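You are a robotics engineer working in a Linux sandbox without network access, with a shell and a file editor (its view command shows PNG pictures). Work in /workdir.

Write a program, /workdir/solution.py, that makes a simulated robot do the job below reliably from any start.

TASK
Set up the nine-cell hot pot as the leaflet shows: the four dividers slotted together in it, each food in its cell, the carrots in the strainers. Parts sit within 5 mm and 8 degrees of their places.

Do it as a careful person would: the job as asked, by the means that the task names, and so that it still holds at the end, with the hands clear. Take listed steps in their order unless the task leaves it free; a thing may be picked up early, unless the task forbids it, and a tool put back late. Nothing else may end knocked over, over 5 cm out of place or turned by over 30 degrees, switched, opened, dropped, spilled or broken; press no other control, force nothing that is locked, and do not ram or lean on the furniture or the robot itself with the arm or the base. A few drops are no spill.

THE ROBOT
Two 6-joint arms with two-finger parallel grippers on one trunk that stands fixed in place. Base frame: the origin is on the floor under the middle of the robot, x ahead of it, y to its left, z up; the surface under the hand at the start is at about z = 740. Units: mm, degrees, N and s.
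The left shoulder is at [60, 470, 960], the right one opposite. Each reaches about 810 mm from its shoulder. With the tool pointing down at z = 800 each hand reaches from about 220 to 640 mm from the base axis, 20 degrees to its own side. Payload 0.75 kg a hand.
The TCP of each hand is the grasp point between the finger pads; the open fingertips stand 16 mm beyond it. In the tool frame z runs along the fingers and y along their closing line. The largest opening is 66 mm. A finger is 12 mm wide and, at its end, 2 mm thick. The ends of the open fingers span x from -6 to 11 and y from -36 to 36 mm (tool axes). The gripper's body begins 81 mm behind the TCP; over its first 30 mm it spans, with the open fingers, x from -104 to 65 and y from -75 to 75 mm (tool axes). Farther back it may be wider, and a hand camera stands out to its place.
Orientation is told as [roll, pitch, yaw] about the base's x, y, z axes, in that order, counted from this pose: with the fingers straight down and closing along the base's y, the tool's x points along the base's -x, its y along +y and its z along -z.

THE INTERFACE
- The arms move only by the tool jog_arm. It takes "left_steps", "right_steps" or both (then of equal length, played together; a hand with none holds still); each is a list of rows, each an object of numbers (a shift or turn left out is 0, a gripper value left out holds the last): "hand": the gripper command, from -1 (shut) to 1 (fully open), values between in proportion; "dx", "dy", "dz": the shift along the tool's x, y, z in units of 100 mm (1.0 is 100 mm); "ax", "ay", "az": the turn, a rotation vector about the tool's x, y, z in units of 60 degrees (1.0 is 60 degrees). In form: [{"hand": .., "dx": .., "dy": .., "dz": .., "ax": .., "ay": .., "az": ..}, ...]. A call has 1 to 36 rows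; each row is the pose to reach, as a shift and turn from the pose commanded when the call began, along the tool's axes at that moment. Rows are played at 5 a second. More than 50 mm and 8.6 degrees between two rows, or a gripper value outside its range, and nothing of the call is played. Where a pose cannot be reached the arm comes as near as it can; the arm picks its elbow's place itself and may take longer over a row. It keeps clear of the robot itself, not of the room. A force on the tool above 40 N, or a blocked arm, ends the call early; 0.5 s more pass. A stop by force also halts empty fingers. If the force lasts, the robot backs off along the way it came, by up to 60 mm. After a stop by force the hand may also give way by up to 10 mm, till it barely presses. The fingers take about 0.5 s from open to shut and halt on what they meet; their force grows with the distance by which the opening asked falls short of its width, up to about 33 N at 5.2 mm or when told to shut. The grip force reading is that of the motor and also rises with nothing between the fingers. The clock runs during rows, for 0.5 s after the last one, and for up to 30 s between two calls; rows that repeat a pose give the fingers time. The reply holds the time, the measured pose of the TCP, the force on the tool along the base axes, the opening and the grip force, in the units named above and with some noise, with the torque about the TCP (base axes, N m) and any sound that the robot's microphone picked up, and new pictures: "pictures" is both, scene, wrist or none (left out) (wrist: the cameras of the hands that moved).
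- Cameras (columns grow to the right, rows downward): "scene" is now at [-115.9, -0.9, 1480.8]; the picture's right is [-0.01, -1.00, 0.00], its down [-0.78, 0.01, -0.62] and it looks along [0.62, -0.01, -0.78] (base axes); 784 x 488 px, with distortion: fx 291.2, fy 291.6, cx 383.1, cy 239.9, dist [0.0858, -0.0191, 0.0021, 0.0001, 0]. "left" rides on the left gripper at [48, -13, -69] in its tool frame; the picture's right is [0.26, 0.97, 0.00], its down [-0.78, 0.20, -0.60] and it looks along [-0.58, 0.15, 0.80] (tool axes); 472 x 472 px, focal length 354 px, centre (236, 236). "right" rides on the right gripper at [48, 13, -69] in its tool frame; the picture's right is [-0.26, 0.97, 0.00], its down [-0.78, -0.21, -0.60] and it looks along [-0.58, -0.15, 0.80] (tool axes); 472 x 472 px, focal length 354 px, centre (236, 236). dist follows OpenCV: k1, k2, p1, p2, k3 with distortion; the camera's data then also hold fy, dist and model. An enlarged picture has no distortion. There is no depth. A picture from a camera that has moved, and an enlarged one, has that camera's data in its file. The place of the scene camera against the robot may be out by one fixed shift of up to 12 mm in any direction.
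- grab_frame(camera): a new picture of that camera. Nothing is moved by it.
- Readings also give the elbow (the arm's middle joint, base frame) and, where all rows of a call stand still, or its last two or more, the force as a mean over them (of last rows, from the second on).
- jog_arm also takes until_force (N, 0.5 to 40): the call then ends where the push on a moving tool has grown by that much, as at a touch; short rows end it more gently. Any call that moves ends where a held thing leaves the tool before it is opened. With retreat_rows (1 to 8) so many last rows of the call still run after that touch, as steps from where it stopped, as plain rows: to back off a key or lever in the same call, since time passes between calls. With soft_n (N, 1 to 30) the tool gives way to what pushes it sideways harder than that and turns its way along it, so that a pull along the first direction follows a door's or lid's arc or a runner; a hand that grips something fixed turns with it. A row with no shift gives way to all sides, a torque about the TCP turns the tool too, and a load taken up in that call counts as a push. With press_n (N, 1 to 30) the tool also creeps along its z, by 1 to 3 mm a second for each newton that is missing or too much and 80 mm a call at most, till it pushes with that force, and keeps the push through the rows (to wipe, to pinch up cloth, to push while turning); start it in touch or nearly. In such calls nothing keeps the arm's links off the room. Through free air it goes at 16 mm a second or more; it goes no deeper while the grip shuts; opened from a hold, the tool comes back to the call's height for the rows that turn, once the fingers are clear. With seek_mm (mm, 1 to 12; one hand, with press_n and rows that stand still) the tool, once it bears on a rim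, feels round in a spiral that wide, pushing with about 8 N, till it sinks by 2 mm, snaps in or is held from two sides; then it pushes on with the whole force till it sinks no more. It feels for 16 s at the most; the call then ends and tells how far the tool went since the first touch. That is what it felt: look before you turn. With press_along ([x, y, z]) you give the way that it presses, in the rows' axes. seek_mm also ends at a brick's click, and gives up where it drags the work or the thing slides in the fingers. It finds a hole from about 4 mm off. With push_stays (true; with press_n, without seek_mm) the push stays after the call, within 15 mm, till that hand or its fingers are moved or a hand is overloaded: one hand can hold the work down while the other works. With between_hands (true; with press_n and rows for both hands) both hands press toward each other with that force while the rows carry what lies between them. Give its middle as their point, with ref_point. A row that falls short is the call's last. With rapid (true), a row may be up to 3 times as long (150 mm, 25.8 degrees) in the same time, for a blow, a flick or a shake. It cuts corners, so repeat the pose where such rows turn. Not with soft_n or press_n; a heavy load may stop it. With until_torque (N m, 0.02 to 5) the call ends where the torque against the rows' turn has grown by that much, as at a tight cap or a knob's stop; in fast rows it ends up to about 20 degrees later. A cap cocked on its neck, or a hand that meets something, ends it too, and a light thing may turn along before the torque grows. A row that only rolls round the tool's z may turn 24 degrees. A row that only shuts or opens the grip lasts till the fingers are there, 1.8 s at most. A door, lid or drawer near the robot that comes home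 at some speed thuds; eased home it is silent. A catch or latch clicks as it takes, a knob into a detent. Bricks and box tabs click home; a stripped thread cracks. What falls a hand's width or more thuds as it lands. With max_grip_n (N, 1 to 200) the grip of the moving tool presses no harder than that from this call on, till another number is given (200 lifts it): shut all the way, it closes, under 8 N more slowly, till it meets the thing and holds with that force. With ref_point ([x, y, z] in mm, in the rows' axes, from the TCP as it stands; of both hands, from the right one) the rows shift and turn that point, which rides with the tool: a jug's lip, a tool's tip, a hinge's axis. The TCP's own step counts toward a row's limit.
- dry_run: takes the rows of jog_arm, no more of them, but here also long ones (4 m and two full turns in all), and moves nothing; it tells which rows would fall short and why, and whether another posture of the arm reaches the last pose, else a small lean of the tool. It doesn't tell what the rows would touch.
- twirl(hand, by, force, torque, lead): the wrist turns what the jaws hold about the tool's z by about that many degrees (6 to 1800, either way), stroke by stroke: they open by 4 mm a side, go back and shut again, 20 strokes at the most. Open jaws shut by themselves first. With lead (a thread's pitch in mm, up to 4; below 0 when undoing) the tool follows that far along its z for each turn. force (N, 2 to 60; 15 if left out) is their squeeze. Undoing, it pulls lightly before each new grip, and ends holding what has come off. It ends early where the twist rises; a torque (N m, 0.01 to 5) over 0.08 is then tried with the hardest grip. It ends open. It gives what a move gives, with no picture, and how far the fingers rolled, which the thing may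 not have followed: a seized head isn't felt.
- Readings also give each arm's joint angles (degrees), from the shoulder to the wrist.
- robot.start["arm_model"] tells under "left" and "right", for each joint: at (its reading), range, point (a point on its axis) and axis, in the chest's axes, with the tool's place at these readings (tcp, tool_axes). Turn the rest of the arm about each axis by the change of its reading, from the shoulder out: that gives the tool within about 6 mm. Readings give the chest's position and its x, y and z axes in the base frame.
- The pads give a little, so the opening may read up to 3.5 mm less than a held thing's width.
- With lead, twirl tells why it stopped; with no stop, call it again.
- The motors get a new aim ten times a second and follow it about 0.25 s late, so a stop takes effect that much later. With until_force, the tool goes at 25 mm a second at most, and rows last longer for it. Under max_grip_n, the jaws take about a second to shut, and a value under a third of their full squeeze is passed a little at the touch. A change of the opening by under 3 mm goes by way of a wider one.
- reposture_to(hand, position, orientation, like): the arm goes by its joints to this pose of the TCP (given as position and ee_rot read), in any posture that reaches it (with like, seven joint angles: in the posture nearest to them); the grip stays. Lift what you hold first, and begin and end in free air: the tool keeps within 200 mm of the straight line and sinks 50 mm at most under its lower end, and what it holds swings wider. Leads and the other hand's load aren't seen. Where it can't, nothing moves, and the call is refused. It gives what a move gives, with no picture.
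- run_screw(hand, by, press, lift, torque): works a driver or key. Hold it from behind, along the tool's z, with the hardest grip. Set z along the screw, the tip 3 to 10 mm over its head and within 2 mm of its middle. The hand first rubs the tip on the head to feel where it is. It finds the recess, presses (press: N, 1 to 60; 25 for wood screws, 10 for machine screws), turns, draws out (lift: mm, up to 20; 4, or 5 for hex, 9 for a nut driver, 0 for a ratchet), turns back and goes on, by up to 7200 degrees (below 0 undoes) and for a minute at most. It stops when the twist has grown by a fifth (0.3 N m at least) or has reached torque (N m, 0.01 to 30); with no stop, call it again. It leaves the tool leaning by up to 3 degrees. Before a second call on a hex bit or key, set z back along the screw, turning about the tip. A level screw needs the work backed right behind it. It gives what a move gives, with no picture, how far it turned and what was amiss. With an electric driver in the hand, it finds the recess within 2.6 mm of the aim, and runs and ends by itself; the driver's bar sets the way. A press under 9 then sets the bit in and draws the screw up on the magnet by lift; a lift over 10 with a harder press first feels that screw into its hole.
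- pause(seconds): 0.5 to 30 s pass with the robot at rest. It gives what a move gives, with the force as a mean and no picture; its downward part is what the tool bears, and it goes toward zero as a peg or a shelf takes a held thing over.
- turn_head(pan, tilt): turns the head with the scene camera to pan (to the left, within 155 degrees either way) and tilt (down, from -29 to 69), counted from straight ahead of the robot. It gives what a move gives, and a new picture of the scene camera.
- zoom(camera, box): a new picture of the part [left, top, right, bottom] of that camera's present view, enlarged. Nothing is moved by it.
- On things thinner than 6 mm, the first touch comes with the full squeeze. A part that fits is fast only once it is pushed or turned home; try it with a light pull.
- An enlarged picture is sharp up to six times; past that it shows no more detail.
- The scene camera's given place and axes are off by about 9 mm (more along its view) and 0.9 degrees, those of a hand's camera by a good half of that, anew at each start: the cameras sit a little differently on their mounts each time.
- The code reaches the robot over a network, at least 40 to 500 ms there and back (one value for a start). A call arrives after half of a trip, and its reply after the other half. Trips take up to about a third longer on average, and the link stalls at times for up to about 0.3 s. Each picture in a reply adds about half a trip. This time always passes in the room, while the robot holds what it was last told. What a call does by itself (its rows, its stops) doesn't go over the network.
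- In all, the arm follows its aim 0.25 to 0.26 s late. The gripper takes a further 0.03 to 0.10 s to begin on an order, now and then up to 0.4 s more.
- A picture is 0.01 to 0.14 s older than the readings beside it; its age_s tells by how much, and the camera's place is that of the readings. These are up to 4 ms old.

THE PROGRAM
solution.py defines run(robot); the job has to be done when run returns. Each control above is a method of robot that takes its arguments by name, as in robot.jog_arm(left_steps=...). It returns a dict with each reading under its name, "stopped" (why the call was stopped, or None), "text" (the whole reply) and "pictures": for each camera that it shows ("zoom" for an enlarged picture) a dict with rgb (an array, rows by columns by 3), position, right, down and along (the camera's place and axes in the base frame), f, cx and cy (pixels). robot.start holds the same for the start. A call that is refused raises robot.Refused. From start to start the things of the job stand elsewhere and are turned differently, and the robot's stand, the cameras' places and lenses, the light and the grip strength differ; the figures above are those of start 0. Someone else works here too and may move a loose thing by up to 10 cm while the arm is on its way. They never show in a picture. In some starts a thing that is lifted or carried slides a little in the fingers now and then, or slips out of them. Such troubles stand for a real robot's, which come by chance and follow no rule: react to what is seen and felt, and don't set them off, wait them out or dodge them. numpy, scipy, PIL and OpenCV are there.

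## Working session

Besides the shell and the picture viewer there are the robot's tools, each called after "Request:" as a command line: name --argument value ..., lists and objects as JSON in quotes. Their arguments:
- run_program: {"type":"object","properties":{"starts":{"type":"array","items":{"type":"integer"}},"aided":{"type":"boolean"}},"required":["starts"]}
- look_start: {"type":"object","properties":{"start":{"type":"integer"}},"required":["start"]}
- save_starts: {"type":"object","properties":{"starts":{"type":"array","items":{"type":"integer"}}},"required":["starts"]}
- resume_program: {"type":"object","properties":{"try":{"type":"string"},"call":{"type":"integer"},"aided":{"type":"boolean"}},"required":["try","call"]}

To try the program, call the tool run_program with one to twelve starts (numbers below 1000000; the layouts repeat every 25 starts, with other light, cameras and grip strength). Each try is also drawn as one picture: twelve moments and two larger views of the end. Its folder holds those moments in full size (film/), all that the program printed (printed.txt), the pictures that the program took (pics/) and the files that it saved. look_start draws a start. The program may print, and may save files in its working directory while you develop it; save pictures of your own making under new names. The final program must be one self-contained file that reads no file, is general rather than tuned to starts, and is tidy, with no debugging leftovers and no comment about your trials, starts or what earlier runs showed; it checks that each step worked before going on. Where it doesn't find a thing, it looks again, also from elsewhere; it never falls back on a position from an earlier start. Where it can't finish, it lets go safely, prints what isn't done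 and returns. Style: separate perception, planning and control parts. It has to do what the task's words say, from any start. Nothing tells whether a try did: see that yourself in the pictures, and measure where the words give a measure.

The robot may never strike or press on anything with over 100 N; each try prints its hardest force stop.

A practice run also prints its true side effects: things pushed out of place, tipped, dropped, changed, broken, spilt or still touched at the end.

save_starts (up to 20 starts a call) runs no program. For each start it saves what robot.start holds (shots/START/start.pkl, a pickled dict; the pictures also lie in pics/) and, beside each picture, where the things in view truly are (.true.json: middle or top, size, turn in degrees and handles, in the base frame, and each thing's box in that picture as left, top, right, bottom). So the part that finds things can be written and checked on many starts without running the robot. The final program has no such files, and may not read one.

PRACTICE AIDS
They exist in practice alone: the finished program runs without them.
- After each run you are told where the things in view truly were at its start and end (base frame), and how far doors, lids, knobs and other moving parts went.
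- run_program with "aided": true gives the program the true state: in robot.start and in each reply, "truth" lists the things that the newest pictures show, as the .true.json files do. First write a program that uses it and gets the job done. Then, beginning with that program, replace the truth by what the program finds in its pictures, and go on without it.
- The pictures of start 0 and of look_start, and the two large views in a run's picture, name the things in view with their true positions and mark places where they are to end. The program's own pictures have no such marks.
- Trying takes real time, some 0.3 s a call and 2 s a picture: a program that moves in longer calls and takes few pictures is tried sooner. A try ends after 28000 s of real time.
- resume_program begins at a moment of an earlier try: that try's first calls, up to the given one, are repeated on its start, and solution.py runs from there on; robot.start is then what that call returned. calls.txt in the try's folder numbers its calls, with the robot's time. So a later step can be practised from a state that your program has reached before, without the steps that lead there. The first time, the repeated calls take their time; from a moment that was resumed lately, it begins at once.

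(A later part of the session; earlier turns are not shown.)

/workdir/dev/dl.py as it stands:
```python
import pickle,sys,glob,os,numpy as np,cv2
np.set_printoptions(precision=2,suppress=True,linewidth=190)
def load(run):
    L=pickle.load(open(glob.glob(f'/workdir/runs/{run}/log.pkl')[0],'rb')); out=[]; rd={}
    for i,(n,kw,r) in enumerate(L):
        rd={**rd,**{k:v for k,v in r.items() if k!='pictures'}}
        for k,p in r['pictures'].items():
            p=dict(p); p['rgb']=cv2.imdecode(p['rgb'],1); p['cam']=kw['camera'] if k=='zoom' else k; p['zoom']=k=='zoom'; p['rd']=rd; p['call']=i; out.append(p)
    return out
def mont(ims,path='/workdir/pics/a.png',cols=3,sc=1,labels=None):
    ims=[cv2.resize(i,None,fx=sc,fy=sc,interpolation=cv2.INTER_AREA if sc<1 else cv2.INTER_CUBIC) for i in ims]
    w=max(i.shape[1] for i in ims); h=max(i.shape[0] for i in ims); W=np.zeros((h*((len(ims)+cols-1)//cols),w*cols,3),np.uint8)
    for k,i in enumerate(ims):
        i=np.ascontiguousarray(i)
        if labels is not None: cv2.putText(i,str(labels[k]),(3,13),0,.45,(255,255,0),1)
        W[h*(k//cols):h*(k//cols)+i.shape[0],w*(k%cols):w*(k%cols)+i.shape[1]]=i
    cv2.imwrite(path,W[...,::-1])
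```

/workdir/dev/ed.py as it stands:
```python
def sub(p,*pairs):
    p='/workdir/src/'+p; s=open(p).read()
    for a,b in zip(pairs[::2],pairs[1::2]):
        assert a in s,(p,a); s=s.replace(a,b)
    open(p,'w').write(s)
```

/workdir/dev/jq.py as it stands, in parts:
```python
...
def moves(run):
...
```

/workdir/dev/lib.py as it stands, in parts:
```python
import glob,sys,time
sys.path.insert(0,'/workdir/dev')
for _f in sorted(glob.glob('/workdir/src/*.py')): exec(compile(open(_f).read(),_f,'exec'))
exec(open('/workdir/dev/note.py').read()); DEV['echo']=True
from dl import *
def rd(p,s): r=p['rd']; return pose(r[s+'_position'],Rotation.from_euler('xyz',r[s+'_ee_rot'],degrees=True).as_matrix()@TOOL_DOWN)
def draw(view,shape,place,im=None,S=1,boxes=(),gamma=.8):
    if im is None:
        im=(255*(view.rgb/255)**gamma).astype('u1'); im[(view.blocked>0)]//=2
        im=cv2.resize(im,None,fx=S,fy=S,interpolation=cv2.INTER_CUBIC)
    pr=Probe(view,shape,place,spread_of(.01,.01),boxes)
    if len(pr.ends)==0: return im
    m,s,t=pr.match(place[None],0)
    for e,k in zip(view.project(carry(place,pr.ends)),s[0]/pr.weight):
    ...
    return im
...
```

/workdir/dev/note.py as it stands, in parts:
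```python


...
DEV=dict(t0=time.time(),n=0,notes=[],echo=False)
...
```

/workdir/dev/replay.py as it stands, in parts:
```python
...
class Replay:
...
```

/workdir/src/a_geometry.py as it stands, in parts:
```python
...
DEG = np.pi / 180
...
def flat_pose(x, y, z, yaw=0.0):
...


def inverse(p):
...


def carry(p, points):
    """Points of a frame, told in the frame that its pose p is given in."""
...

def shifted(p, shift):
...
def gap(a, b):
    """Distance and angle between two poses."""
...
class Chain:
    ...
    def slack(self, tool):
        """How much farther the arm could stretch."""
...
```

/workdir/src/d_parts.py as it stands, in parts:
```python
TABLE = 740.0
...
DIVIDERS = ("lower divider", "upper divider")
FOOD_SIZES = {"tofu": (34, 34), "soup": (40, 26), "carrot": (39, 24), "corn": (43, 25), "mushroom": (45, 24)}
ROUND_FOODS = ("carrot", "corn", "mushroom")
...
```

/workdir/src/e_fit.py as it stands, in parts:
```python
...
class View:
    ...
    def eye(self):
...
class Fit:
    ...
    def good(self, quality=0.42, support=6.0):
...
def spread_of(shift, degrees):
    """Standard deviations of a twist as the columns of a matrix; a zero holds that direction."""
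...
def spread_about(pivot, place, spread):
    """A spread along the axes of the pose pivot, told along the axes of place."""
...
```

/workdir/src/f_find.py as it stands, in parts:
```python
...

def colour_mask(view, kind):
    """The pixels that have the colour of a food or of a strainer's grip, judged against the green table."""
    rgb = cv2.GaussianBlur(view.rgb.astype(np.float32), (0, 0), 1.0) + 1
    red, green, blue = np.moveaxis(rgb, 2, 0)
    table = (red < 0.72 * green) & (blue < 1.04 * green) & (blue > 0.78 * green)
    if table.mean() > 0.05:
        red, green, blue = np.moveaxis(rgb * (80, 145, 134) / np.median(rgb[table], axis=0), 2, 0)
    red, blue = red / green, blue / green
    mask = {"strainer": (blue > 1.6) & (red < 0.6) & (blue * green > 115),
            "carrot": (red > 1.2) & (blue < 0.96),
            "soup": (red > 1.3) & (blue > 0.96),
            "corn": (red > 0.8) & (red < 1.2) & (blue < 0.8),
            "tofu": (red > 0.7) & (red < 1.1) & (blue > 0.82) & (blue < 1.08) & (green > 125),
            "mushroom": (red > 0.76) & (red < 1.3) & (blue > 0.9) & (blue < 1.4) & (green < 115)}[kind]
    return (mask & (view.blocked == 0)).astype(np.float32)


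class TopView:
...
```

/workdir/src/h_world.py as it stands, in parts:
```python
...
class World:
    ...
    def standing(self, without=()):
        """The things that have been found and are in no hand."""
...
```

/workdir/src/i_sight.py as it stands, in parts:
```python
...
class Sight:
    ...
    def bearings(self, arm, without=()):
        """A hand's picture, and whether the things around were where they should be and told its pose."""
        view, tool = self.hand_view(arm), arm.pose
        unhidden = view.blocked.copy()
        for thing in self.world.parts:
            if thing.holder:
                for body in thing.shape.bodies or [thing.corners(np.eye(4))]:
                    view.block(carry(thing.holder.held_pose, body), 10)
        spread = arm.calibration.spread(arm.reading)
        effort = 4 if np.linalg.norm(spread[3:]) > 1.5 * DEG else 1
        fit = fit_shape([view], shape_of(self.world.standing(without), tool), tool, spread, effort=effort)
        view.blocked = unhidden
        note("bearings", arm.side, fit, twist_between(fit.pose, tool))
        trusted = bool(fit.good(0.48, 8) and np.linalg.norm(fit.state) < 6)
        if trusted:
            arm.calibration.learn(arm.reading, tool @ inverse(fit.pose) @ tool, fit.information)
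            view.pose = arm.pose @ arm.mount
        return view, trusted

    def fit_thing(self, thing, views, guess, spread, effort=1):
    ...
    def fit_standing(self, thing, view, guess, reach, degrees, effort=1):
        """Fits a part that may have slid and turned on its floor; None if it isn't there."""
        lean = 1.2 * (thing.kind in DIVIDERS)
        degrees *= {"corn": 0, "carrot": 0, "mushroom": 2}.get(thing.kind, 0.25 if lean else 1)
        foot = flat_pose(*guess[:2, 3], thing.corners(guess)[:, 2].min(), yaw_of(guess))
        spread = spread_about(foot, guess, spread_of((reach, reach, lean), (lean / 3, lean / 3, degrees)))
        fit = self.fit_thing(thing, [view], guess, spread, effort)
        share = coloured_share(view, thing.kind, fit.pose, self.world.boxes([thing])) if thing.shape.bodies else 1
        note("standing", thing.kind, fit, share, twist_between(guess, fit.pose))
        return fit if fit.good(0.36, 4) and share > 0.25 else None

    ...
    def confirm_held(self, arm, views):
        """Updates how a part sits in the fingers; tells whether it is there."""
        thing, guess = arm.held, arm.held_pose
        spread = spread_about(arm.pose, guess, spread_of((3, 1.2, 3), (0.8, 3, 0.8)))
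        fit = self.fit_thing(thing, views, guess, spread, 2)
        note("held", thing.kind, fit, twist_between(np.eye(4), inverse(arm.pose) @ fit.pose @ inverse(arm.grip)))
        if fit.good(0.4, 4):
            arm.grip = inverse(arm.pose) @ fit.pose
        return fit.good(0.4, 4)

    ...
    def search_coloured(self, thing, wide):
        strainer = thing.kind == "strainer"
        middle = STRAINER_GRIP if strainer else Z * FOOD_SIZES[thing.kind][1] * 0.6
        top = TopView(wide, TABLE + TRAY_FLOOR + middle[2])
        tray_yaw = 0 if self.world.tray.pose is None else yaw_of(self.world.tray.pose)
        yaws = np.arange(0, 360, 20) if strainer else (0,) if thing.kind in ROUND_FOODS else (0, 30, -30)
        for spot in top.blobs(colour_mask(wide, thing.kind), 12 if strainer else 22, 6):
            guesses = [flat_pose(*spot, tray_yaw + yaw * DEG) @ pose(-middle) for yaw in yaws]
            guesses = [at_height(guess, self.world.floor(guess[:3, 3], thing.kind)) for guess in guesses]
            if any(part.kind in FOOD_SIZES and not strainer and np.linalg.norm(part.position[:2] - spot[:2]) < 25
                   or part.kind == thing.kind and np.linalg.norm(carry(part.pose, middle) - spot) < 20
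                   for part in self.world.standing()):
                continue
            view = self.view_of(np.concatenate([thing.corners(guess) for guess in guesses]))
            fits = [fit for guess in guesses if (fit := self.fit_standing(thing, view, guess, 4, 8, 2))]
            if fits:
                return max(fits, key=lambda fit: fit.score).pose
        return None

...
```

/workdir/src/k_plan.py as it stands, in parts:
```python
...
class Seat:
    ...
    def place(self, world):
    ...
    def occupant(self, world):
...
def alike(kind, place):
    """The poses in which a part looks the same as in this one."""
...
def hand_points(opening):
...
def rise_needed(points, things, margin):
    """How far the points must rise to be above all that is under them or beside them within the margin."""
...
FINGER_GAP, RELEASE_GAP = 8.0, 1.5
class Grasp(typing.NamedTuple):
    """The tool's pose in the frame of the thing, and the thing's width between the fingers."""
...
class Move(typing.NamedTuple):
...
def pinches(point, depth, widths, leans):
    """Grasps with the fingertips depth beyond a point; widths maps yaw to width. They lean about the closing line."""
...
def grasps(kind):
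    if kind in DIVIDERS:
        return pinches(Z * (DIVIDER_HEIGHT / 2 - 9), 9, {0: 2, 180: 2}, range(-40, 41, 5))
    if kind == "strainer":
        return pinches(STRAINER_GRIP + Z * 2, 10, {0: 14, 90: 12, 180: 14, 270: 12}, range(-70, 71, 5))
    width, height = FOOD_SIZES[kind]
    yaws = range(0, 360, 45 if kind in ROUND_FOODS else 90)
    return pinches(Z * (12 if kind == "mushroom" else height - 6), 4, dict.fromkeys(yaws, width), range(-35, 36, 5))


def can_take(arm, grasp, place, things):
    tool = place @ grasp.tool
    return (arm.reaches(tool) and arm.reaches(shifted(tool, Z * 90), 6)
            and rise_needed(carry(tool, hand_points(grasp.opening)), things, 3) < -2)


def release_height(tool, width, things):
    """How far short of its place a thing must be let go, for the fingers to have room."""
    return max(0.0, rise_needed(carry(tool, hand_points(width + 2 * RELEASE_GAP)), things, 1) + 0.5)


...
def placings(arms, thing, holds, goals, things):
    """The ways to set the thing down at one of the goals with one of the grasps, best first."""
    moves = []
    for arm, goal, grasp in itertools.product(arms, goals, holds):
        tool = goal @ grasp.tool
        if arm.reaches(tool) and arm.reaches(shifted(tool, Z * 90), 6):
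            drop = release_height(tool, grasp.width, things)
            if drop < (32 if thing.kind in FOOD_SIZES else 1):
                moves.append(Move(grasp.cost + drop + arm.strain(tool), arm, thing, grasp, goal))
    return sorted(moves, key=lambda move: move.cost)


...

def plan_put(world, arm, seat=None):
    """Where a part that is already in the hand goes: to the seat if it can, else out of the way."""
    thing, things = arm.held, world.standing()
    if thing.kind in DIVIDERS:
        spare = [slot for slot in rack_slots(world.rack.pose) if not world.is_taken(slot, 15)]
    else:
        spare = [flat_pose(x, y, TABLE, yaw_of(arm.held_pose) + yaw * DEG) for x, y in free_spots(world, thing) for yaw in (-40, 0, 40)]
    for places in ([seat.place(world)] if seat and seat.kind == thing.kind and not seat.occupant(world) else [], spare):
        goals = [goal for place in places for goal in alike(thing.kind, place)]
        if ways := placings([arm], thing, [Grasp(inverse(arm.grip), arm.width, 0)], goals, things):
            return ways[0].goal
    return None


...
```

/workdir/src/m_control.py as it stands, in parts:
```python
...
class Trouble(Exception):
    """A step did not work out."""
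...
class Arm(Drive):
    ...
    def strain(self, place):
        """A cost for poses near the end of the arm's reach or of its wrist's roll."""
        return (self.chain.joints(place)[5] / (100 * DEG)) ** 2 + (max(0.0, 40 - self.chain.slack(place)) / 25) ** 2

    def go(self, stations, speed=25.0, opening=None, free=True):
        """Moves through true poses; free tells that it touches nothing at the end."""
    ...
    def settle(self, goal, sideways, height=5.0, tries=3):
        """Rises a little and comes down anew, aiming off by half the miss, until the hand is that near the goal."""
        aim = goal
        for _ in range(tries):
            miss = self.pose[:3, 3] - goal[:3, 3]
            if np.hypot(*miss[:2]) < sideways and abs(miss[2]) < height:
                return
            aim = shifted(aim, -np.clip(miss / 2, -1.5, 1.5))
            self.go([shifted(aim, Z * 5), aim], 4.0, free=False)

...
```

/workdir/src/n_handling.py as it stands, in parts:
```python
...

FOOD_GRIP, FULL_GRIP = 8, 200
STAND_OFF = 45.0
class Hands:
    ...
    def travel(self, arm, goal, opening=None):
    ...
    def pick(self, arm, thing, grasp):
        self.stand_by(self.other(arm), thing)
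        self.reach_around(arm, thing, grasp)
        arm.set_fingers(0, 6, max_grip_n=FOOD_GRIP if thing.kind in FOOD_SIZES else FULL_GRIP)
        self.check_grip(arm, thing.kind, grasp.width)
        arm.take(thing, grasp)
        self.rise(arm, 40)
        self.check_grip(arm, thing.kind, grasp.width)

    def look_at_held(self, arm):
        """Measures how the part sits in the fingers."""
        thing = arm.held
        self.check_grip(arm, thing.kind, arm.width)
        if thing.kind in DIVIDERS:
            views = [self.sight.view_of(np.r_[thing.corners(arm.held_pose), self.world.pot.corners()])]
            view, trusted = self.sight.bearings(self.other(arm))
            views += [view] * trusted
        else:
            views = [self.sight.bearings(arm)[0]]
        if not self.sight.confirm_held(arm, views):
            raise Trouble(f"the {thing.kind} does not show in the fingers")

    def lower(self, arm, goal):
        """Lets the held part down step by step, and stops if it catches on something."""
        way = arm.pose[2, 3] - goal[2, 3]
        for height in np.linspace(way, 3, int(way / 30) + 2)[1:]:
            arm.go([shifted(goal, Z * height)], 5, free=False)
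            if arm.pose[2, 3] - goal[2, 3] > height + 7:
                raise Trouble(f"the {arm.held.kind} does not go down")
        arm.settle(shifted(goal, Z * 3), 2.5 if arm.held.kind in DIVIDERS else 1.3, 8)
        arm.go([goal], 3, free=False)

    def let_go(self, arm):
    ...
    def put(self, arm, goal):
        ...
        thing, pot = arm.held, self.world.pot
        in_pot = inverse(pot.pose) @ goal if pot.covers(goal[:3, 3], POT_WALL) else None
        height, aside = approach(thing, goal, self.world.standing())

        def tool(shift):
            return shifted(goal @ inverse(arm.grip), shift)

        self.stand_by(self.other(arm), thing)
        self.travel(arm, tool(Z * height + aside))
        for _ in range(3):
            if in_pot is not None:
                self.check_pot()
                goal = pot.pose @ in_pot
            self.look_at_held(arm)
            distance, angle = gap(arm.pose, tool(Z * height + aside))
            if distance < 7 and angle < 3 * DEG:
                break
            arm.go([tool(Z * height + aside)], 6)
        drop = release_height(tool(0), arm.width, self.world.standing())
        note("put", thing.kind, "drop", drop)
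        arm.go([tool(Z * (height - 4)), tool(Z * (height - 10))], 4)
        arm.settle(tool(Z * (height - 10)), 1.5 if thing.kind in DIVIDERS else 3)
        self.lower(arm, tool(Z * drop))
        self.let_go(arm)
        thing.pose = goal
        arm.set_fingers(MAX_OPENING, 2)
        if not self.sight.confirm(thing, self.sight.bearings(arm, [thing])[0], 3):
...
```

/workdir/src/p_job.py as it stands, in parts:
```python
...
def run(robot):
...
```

View /workdir/pics/a.png

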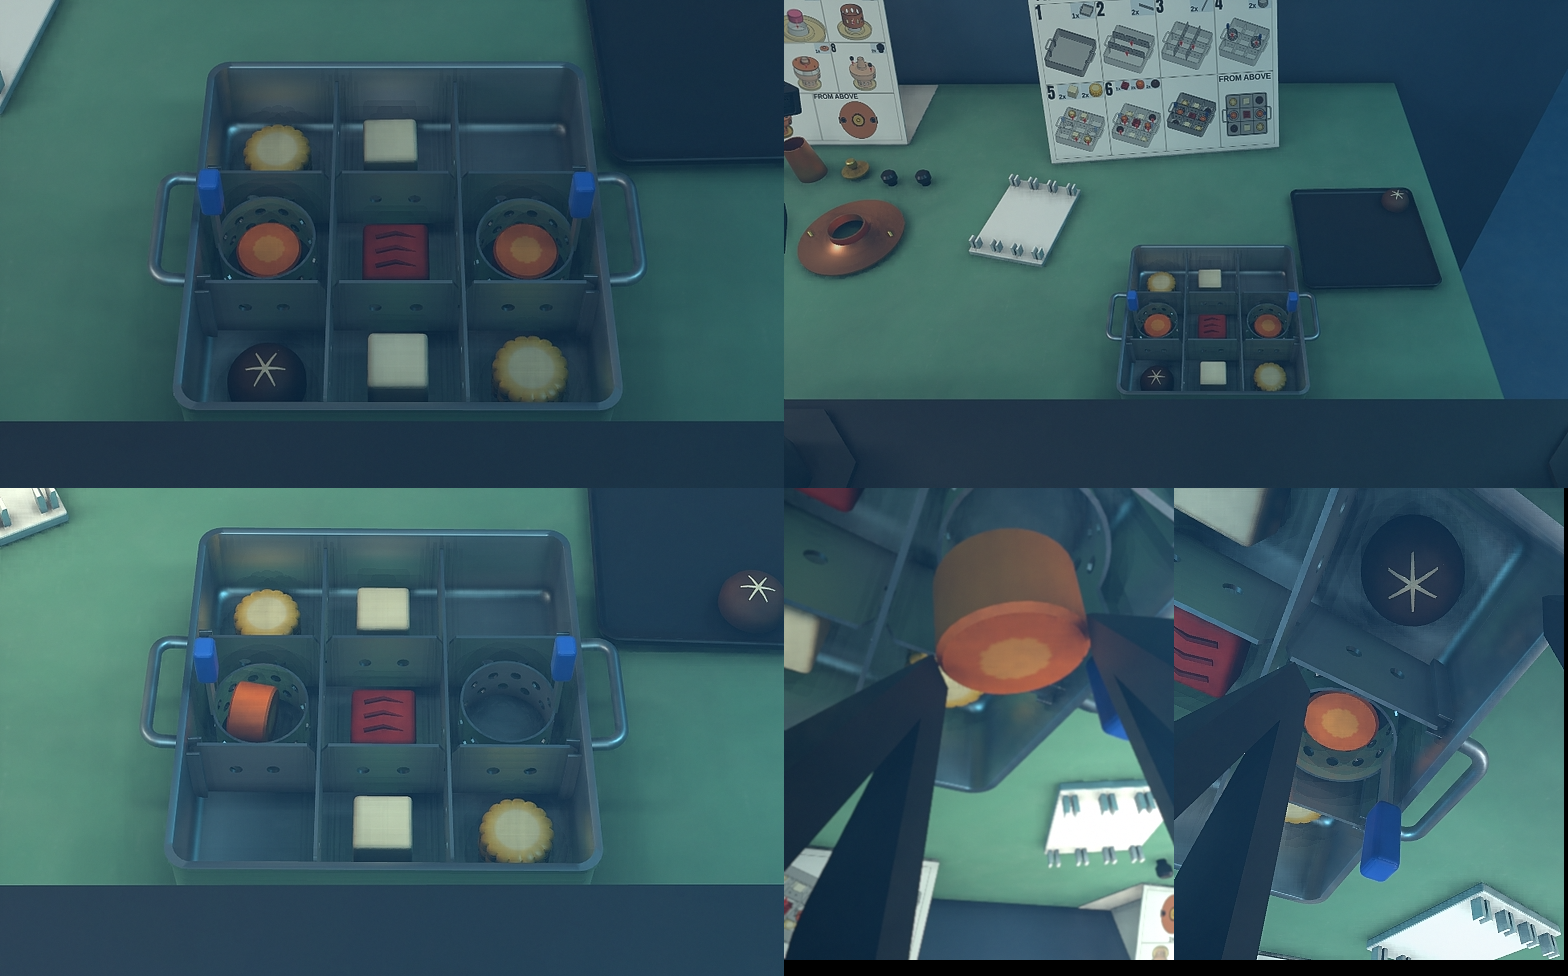

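```bash
cd /workdir/dev && PYTHONPATH=. python - <<'EOF'
from ed import sub
sub('f_find.py',
'''"soup": (red > 1.3) & (blue > 0.96),''','''"soup": (red > 1.15) & (blue > 0.96) & (red + blue > 2.45),''',
'''(blue < 1.4) & (green < 115)}[kind]
''','''(blue < 1.4) & (green < 115)}[kind]
    if kind == "mushroom":
        mask |= starred(green, view.focal / (view.eye[2] - TABLE))
''',
'''def colour_mask(view, kind):''','''def starred(grey, pixels_per_mm):
    """The dark pixels around thin bright lines: in the shade a mushroom shows only by its star."""
    thin, wide = (cv2.getStructuringElement(cv2.MORPH_ELLIPSE, (int(mm * pixels_per_mm) | 1,) * 2) for mm in (5, 23))
    ground = cv2.morphologyEx(grey, cv2.MORPH_OPEN, thin)
    return (cv2.dilate(np.uint8(grey > 1.5 * ground), wide) > 0) & (ground < 90)


def colour_mask(view, kind):''')
sub('i_sight.py',
'''trusted = bool(fit.good(0.48, 8) and np.linalg.norm(fit.state) < 6)''','''trusted = bool((fit.good(0.48, 8) or fit.good(0.4, 45)) and np.linalg.norm(fit.state) < 6)''',
'''        return fit if fit.good(0.36, 4) and share > 0.25 else None''','''        return fit if fit.good(0.42, 4) and share > 0.25 or fit.good(0.6, 12) else None''',
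'''            if fits:
                return max(fits, key=lambda fit: fit.score).pose''','''            if fits := [fit for fit in fits if fit.good(0.55)]:
                return max(fits, key=lambda fit: fit.score).pose''')
sub('k_plan.py',
'''    return pinches(Z * (12 if kind == "mushroom" else height - 6), 4, dict.fromkeys(yaws, width), range(-35, 36, 5))''',
'''    return pinches(Z * max(height - 14, 11.5), 4, dict.fromkeys(yaws, width), range(-35, 36, 5))''',
'''and rise_needed(carry(tool, hand_points(grasp.opening)), things, 3) < -2)''','''and rise_needed(carry(tool, hand_points(grasp.opening)), things, 3) < -1.5)''',
'''def release_height(tool, width, things):
    """How far short of its place a thing must be let go, for the fingers to have room."""
    return max(0.0, rise_needed(carry(tool, hand_points(width + 2 * RELEASE_GAP)), things, 1) + 0.5)
''','''def release_height(tool, width, things, margin=1):
    """How far short of its place a thing must be let go, for the fingers to have room."""
    return max(0.0, rise_needed(carry(tool, hand_points(width + 2 * RELEASE_GAP)), things, margin) + 0.5)
''',
'''            if drop < (32 if thing.kind in FOOD_SIZES else 1):
                moves.append(Move(grasp.cost + drop + arm.strain(tool), arm, thing, grasp, goal))
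''','''            if drop < (40 if thing.kind in FOOD_SIZES else 1):
                cost = grasp.cost + arm.strain(tool) + (drop + release_height(tool, grasp.width, things, 4)) / 2
                moves.append(Move(cost, arm, thing, grasp, goal))
''',
'''def plan_put(world, arm, seat=None):''','''def best_goal(world, arm, places):
    """The easiest of these places for the part as the hand holds it, turned as suits the hand; None if none will do."""
    thing = arm.held
    turns = (0, 15, 30, 45, 60, 75) if thing.kind in ROUND_FOODS and len(places) == 1 else (0,)
    goals = [goal @ flat_pose(0, 0, 0, yaw * DEG) for place in places for goal in alike(thing.kind, place) for yaw in turns]
    ways = placings([arm], thing, [Grasp(inverse(arm.grip), arm.width, 0)], goals, world.standing())
    return min(ways, key=lambda way: way.cost + np.dot(gap(way.goal, arm.held_pose), (0.005, 8))).goal if ways else None


def plan_put(world, arm, seat=None):''',
'''    thing, things = arm.held, world.standing()
    if thing.kind in DIVIDERS:''','''    thing = arm.held
    if seat and seat.kind == thing.kind and not seat.occupant(world):
        if (goal := best_goal(world, arm, [seat.place(world)])) is not None:
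            return goal
    if thing.kind in DIVIDERS:''',
'''    for places in ([seat.place(world)] if seat and seat.kind == thing.kind and not seat.occupant(world) else [], spare):
        goals = [goal for place in places for goal in alike(thing.kind, place)]
        if ways := placings([arm], thing, [Grasp(inverse(arm.grip), arm.width, 0)], goals, things):
            return ways[0].goal
    return None
''','''    return best_goal(world, arm, spare)
''')
sub('m_control.py',
'''            aim = shifted(aim, -np.clip(miss / 2, -1.5, 1.5))
            self.go([shifted(aim, Z * 5), aim], 4.0, free=False)''','''            aim = shifted(aim, -np.clip(miss / 2, -1, 1))
            self.go([shifted(aim, Z * 12), aim], 5.0, free=False)''',
'''(max(0.0, 40 - self.chain.slack(place)) / 25) ** 2''','''(max(0.0, 40 - self.chain.slack(place)) / 15) ** 2''')
sub('n_handling.py',
'''FOOD_GRIP, FULL_GRIP = 8, 200''','''FULL_GRIP = 200
GRIP_FORCES = {"tofu": 8, "soup": 15, "carrot": 15, "corn": 15, "mushroom": 12}''',
'''max_grip_n=FOOD_GRIP if thing.kind in FOOD_SIZES else FULL_GRIP''','''max_grip_n=GRIP_FORCES.get(thing.kind, FULL_GRIP)''',
'''        for height in np.linspace(way, 3, int(way / 30) + 2)[1:]:''','''        for height in np.linspace(way, 0, int(way / 32) + 2)[1:]:''',
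'''        arm.settle(shifted(goal, Z * 3), 2.5 if arm.held.kind in DIVIDERS else 1.3, 8)
        arm.go([goal], 3, free=False)
''','''        arm.settle(goal, 3 if arm.held.kind in DIVIDERS else 1.3, 8, 4)
''',
'''            self.look_at_held(arm)
            distance, angle''','''            self.look_at_held(arm)
            goal = best_goal(self.world, arm, [goal])
            if goal is None:
                raise Trouble(f"the {thing.kind} cannot be set down as it is held")
            distance, angle''',
'''            arm.go([tool(Z * height + aside)], 6)
''','''            self.travel(arm, tool(Z * height + aside))
''')
sub('i_sight.py','''        spread = spread_about(arm.pose, guess, spread_of((3, 1.2, 3), (0.8, 3, 0.8)))
        fit = self.fit_thing(thing, views, guess, spread, 2)
''','''        spreads = (spread_of((3, 1.2, 3), (0.8, 3, 0.8)), spread_of((6, 1.2, 7), (1, 4 if thing.kind in DIVIDERS else 12, 1)))
        fits = [self.fit_thing(thing, views, guess, spread_about(arm.pose, guess, spread), 3) for spread in spreads]
        fit = fits[int(fits[1].score > fits[0].score + 1)]
''')
EOF
cd /workdir && python build.py && cd dev && python tplan.py 2 | cut -c1-200; cat tsurvey.py
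```

```text
2050 lines
0 1/0 START 2 slide [534.0 21.0 740.0 0.0 0.0 0.0] [328.0 -5.0 740.0 0.0 0.0 0.0] [-71.2 115.5 60.0 0.0 0.0 0.0] [-71.2 -115.5 60.0 0.0 0.0 0.0]
0 1/1 the lower divider at cell (+0.5, +0) left 0.14 from [489.5 283.8 802.0 0.0 0.0 -26.0] to [366.0 -7.8 796.0 0.0 0.0 -90.0] drop 0.00
0 2/1 the lower divider at cell (-0.5, +0) left 0.08 from [519.5 347.8 802.0 0.0 0.0 -26.0] to [290.0 -7.8 796.0 0.0 0.0 -90.0] drop 0.00
0 2/2 the upper divider at cell (+0, -0.5) left 0.83 from [474.0 253.0 802.2 -0.0 -5.0 -26.0] to [330.2 -43.0 796.2 0.0 -5.0 -0.0] drop 0.00
0 3/2 the upper divider at cell (+0, +0.5) left 0.34 from [504.5 315.8 802.0 0.0 0.0 -26.0] to [330.8 33.0 796.0 0.0 0.0 0.0] drop 0.00
0 4/4 the strainer at cell (+0, +1) right 12.87 from [700.3 -344.9 833.6 0.0 -25.0 -6.0] to [543.3 -83.0 833.6 0.0 -25.0 84.0] drop 0.00
0 5/4 the strainer at cell (+0, +1) right 3.88 from [543.9 -83.0 833.6 -0.0 -20.0 -6.0] to [328.0 100.1 837.6 0.0 -20.0 90.0] drop 0.00
0 5/5 the strainer at cell (+0, -1) right 12.33 from [689.6 -226.0 830.3 0.0 35.0 167.0] to [322.3 -109.5 834.3 0.0 35.0 180.0] drop 0.00
0 6/5 the tofu at cell (+1, +0) right 6.16 from [533.8 -179.1 775.5 0.0 0.0 -2.0] to [406.8 -5.0 776.0 0.0 0.0 0.0] drop 1.57
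0 7/6 the tofu at cell (-1, +0) right 7.47 from [604.8 -249.7 775.5 0.0 0.0 6.0] to [254.8 -5.0 776.0 0.0 0.0 0.0] drop 1.57
0 8/7 the corn at cell (+1, +1) right 33.15 from [459.7 -179.2 767.3 -0.0 -15.0 37.0] to [403.7 70.7 767.8 -0.0 -15.0 45.0] drop 26.94
0 9/9 the corn at cell (-1, -1) right 23.79 from [531.9 -319.0 767.0 0.0 0.0 47.0] to [254.0 -79.0 767.5 0.0 0.0 45.0] drop 20.41
0 11/10 the soup at cell (+0, +0) right 19.76 from [533.8 -250.0 767.5 0.0 0.0 0.0] to [330.8 -5.0 768.0 0.0 0.0 0.0] drop 16.09
0 12/12 the carrot at cell (+0, +1) right 29.03 from [601.7 -179.3 767.3 -0.0 -15.0 49.0] to [327.7 70.7 769.8 0.0 -15.0 45.0] drop 24.44
0 13/13 the carrot at cell (+0, -1) right 26.11 from [459.2 -318.2 767.0 0.0 0.0 86.0] to [328.0 -78.2 769.5 0.0 0.0 90.0] drop 22.31
0 15/15 the mushroom at cell (-1, +1) right 26.44 from [462.2 -248.2 767.0 0.0 0.0 39.0] to [254.0 73.0 767.5 0.0 0.0 45.0] drop 22.59
0 16/16 the mushroom at cell (+1, -1) right 25.99 from [602.7 -318.8 767.0 0.0 0.0 53.0] to [406.0 -79.0 767.5 0.0 0.0 45.0] drop 22.59
0 16/16 back [534.0 21.0 740.0 0.0 0.0 0.0]
from hv import *
# survey on stored pictures: serves the stored zoom that covers most of the asked box
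class R:
    def __init__(s,run):
        s.P=load(run); s.start=dict(s.P[3]['rd']); s.start['pictures']={'scene':s.P[3]}; s.Refused=KeyError
        s.L=pickle.load(open(f'../runs/{run}/log.pkl','rb'))
    def zoom(s,camera,box):
        i=min((4,5,6,7),key=lambda i:np.abs(np.array(s.L[s.P[i]['call']][1]['box'])-box).sum()); print('zoom',box,i); return {'pictures':{'zoom':s.P[i]}}
for run in sys.argv[1:]:
    r=R(run); J=Job(r); m=J.sight.survey(); note([t.kind for t in m],J.world)
    sc=tscene(r.start['truth']); T=sc[0][1]@inverse(J.world.pot.pose)
    for t in J.world.standing()[3:]:
        p=T@t.pose; q=min((q for k,q in sc if k==t.kind),key=lambda q:gap(p,q)[0]); note(t.kind,inverse(q)@p)
```

```bash
cd /workdir/dev && cat > rp.py <<'EOF'
"""rp.py RUN last: echo the notes of a replay up to a call"""
from replay import *
import lib
DEV['last']=int(sys.argv[2])
try: lib.run(Replay(sys.argv[1]))
except (End,Trouble) as e: print('end',e)
EOF
for s in 5 3; do python rp.py 014_start$s 16 | grep "mushroom\|missing\|soup" | cut -c1-120; done
```

```text
14 22/22 standing soup Fit(q0.68 s20 n1.2) 0.97 [-4.9 0.1 0.0 0.0 0.0 -0.2]
14 22/22 standing soup Fit(q0.68 s20 n3.9) 0.97 [-4.2 2.5 0.0 0.0 0.0 -29.9]
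14 22/22 standing soup Fit(q0.68 s20 n3.9) 0.97 [-4.3 -2.3 0.0 0.0 0.0 29.5]
15 23/22 standing mushroom Fit(q0.51 s14 n0.6) 0.37 [-2.2 -0.6 0.0 0.0 0.0 -0.2]
15 23/23 standing mushroom Fit(q0.63 s20 n2.4) 0.92 [5.6 -7.7 0.0 0.0 0.0 7.8]
15 23/23 standing mushroom Fit(q0.51 s14 n0.6) 0.37 [-2.2 -0.6 0.0 0.0 0.0 -0.2]
15 23/23 standing mushroom Fit(q0.60 s22 n1.1) 0.93 [2.3 -3.7 0.0 0.0 0.0 -6.0]
15 23/23 missing []
      soup [519.1 -246.0 743.5 0.0 0.0 1.1]
      mushroom [591.8 -315.6 743.5 0.0 0.0 9.2]
      mushroom [448.3 -247.6 743.5 0.0 0.0 -4.7]
14 22/21 standing soup Fit(q0.74 s21 n1.3) 0.85 [-5.2 0.3 0.0 0.0 0.0 -0.1]
14 22/22 standing soup Fit(q0.74 s21 n4.0) 0.85 [-4.3 2.9 0.0 0.0 0.0 -29.9]
14 22/22 standing soup Fit(q0.18 s5 n1.1) 0.62 [-1.6 2.8 0.0 0.0 0.0 5.9]
14 22/22 standing mushroom Fit(q0.13 s4 n0.7) 0.77 [-2.1 0.5 0.0 0.0 0.0 6.8]
14 23/22 standing mushroom Fit(q0.67 s21 n2.0) 0.87 [3.8 -6.8 0.0 0.0 0.0 7.9]
14 23/23 standing mushroom Fit(q0.13 s4 n0.7) 0.77 [-2.1 0.5 0.0 0.0 0.0 6.8]
14 23/23 standing mushroom Fit(q0.64 s23 n1.7) 0.88 [1.6 -6.6 0.0 0.0 0.0 -5.9]
14 23/23 missing []
      soup [486.8 -274.0 743.5 0.0 0.0 3.6]
      mushroom [562.3 -340.5 743.5 0.0 0.0 11.6]
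      mushroom [416.0 -278.5 743.5 0.0 0.0 -2.2]
```

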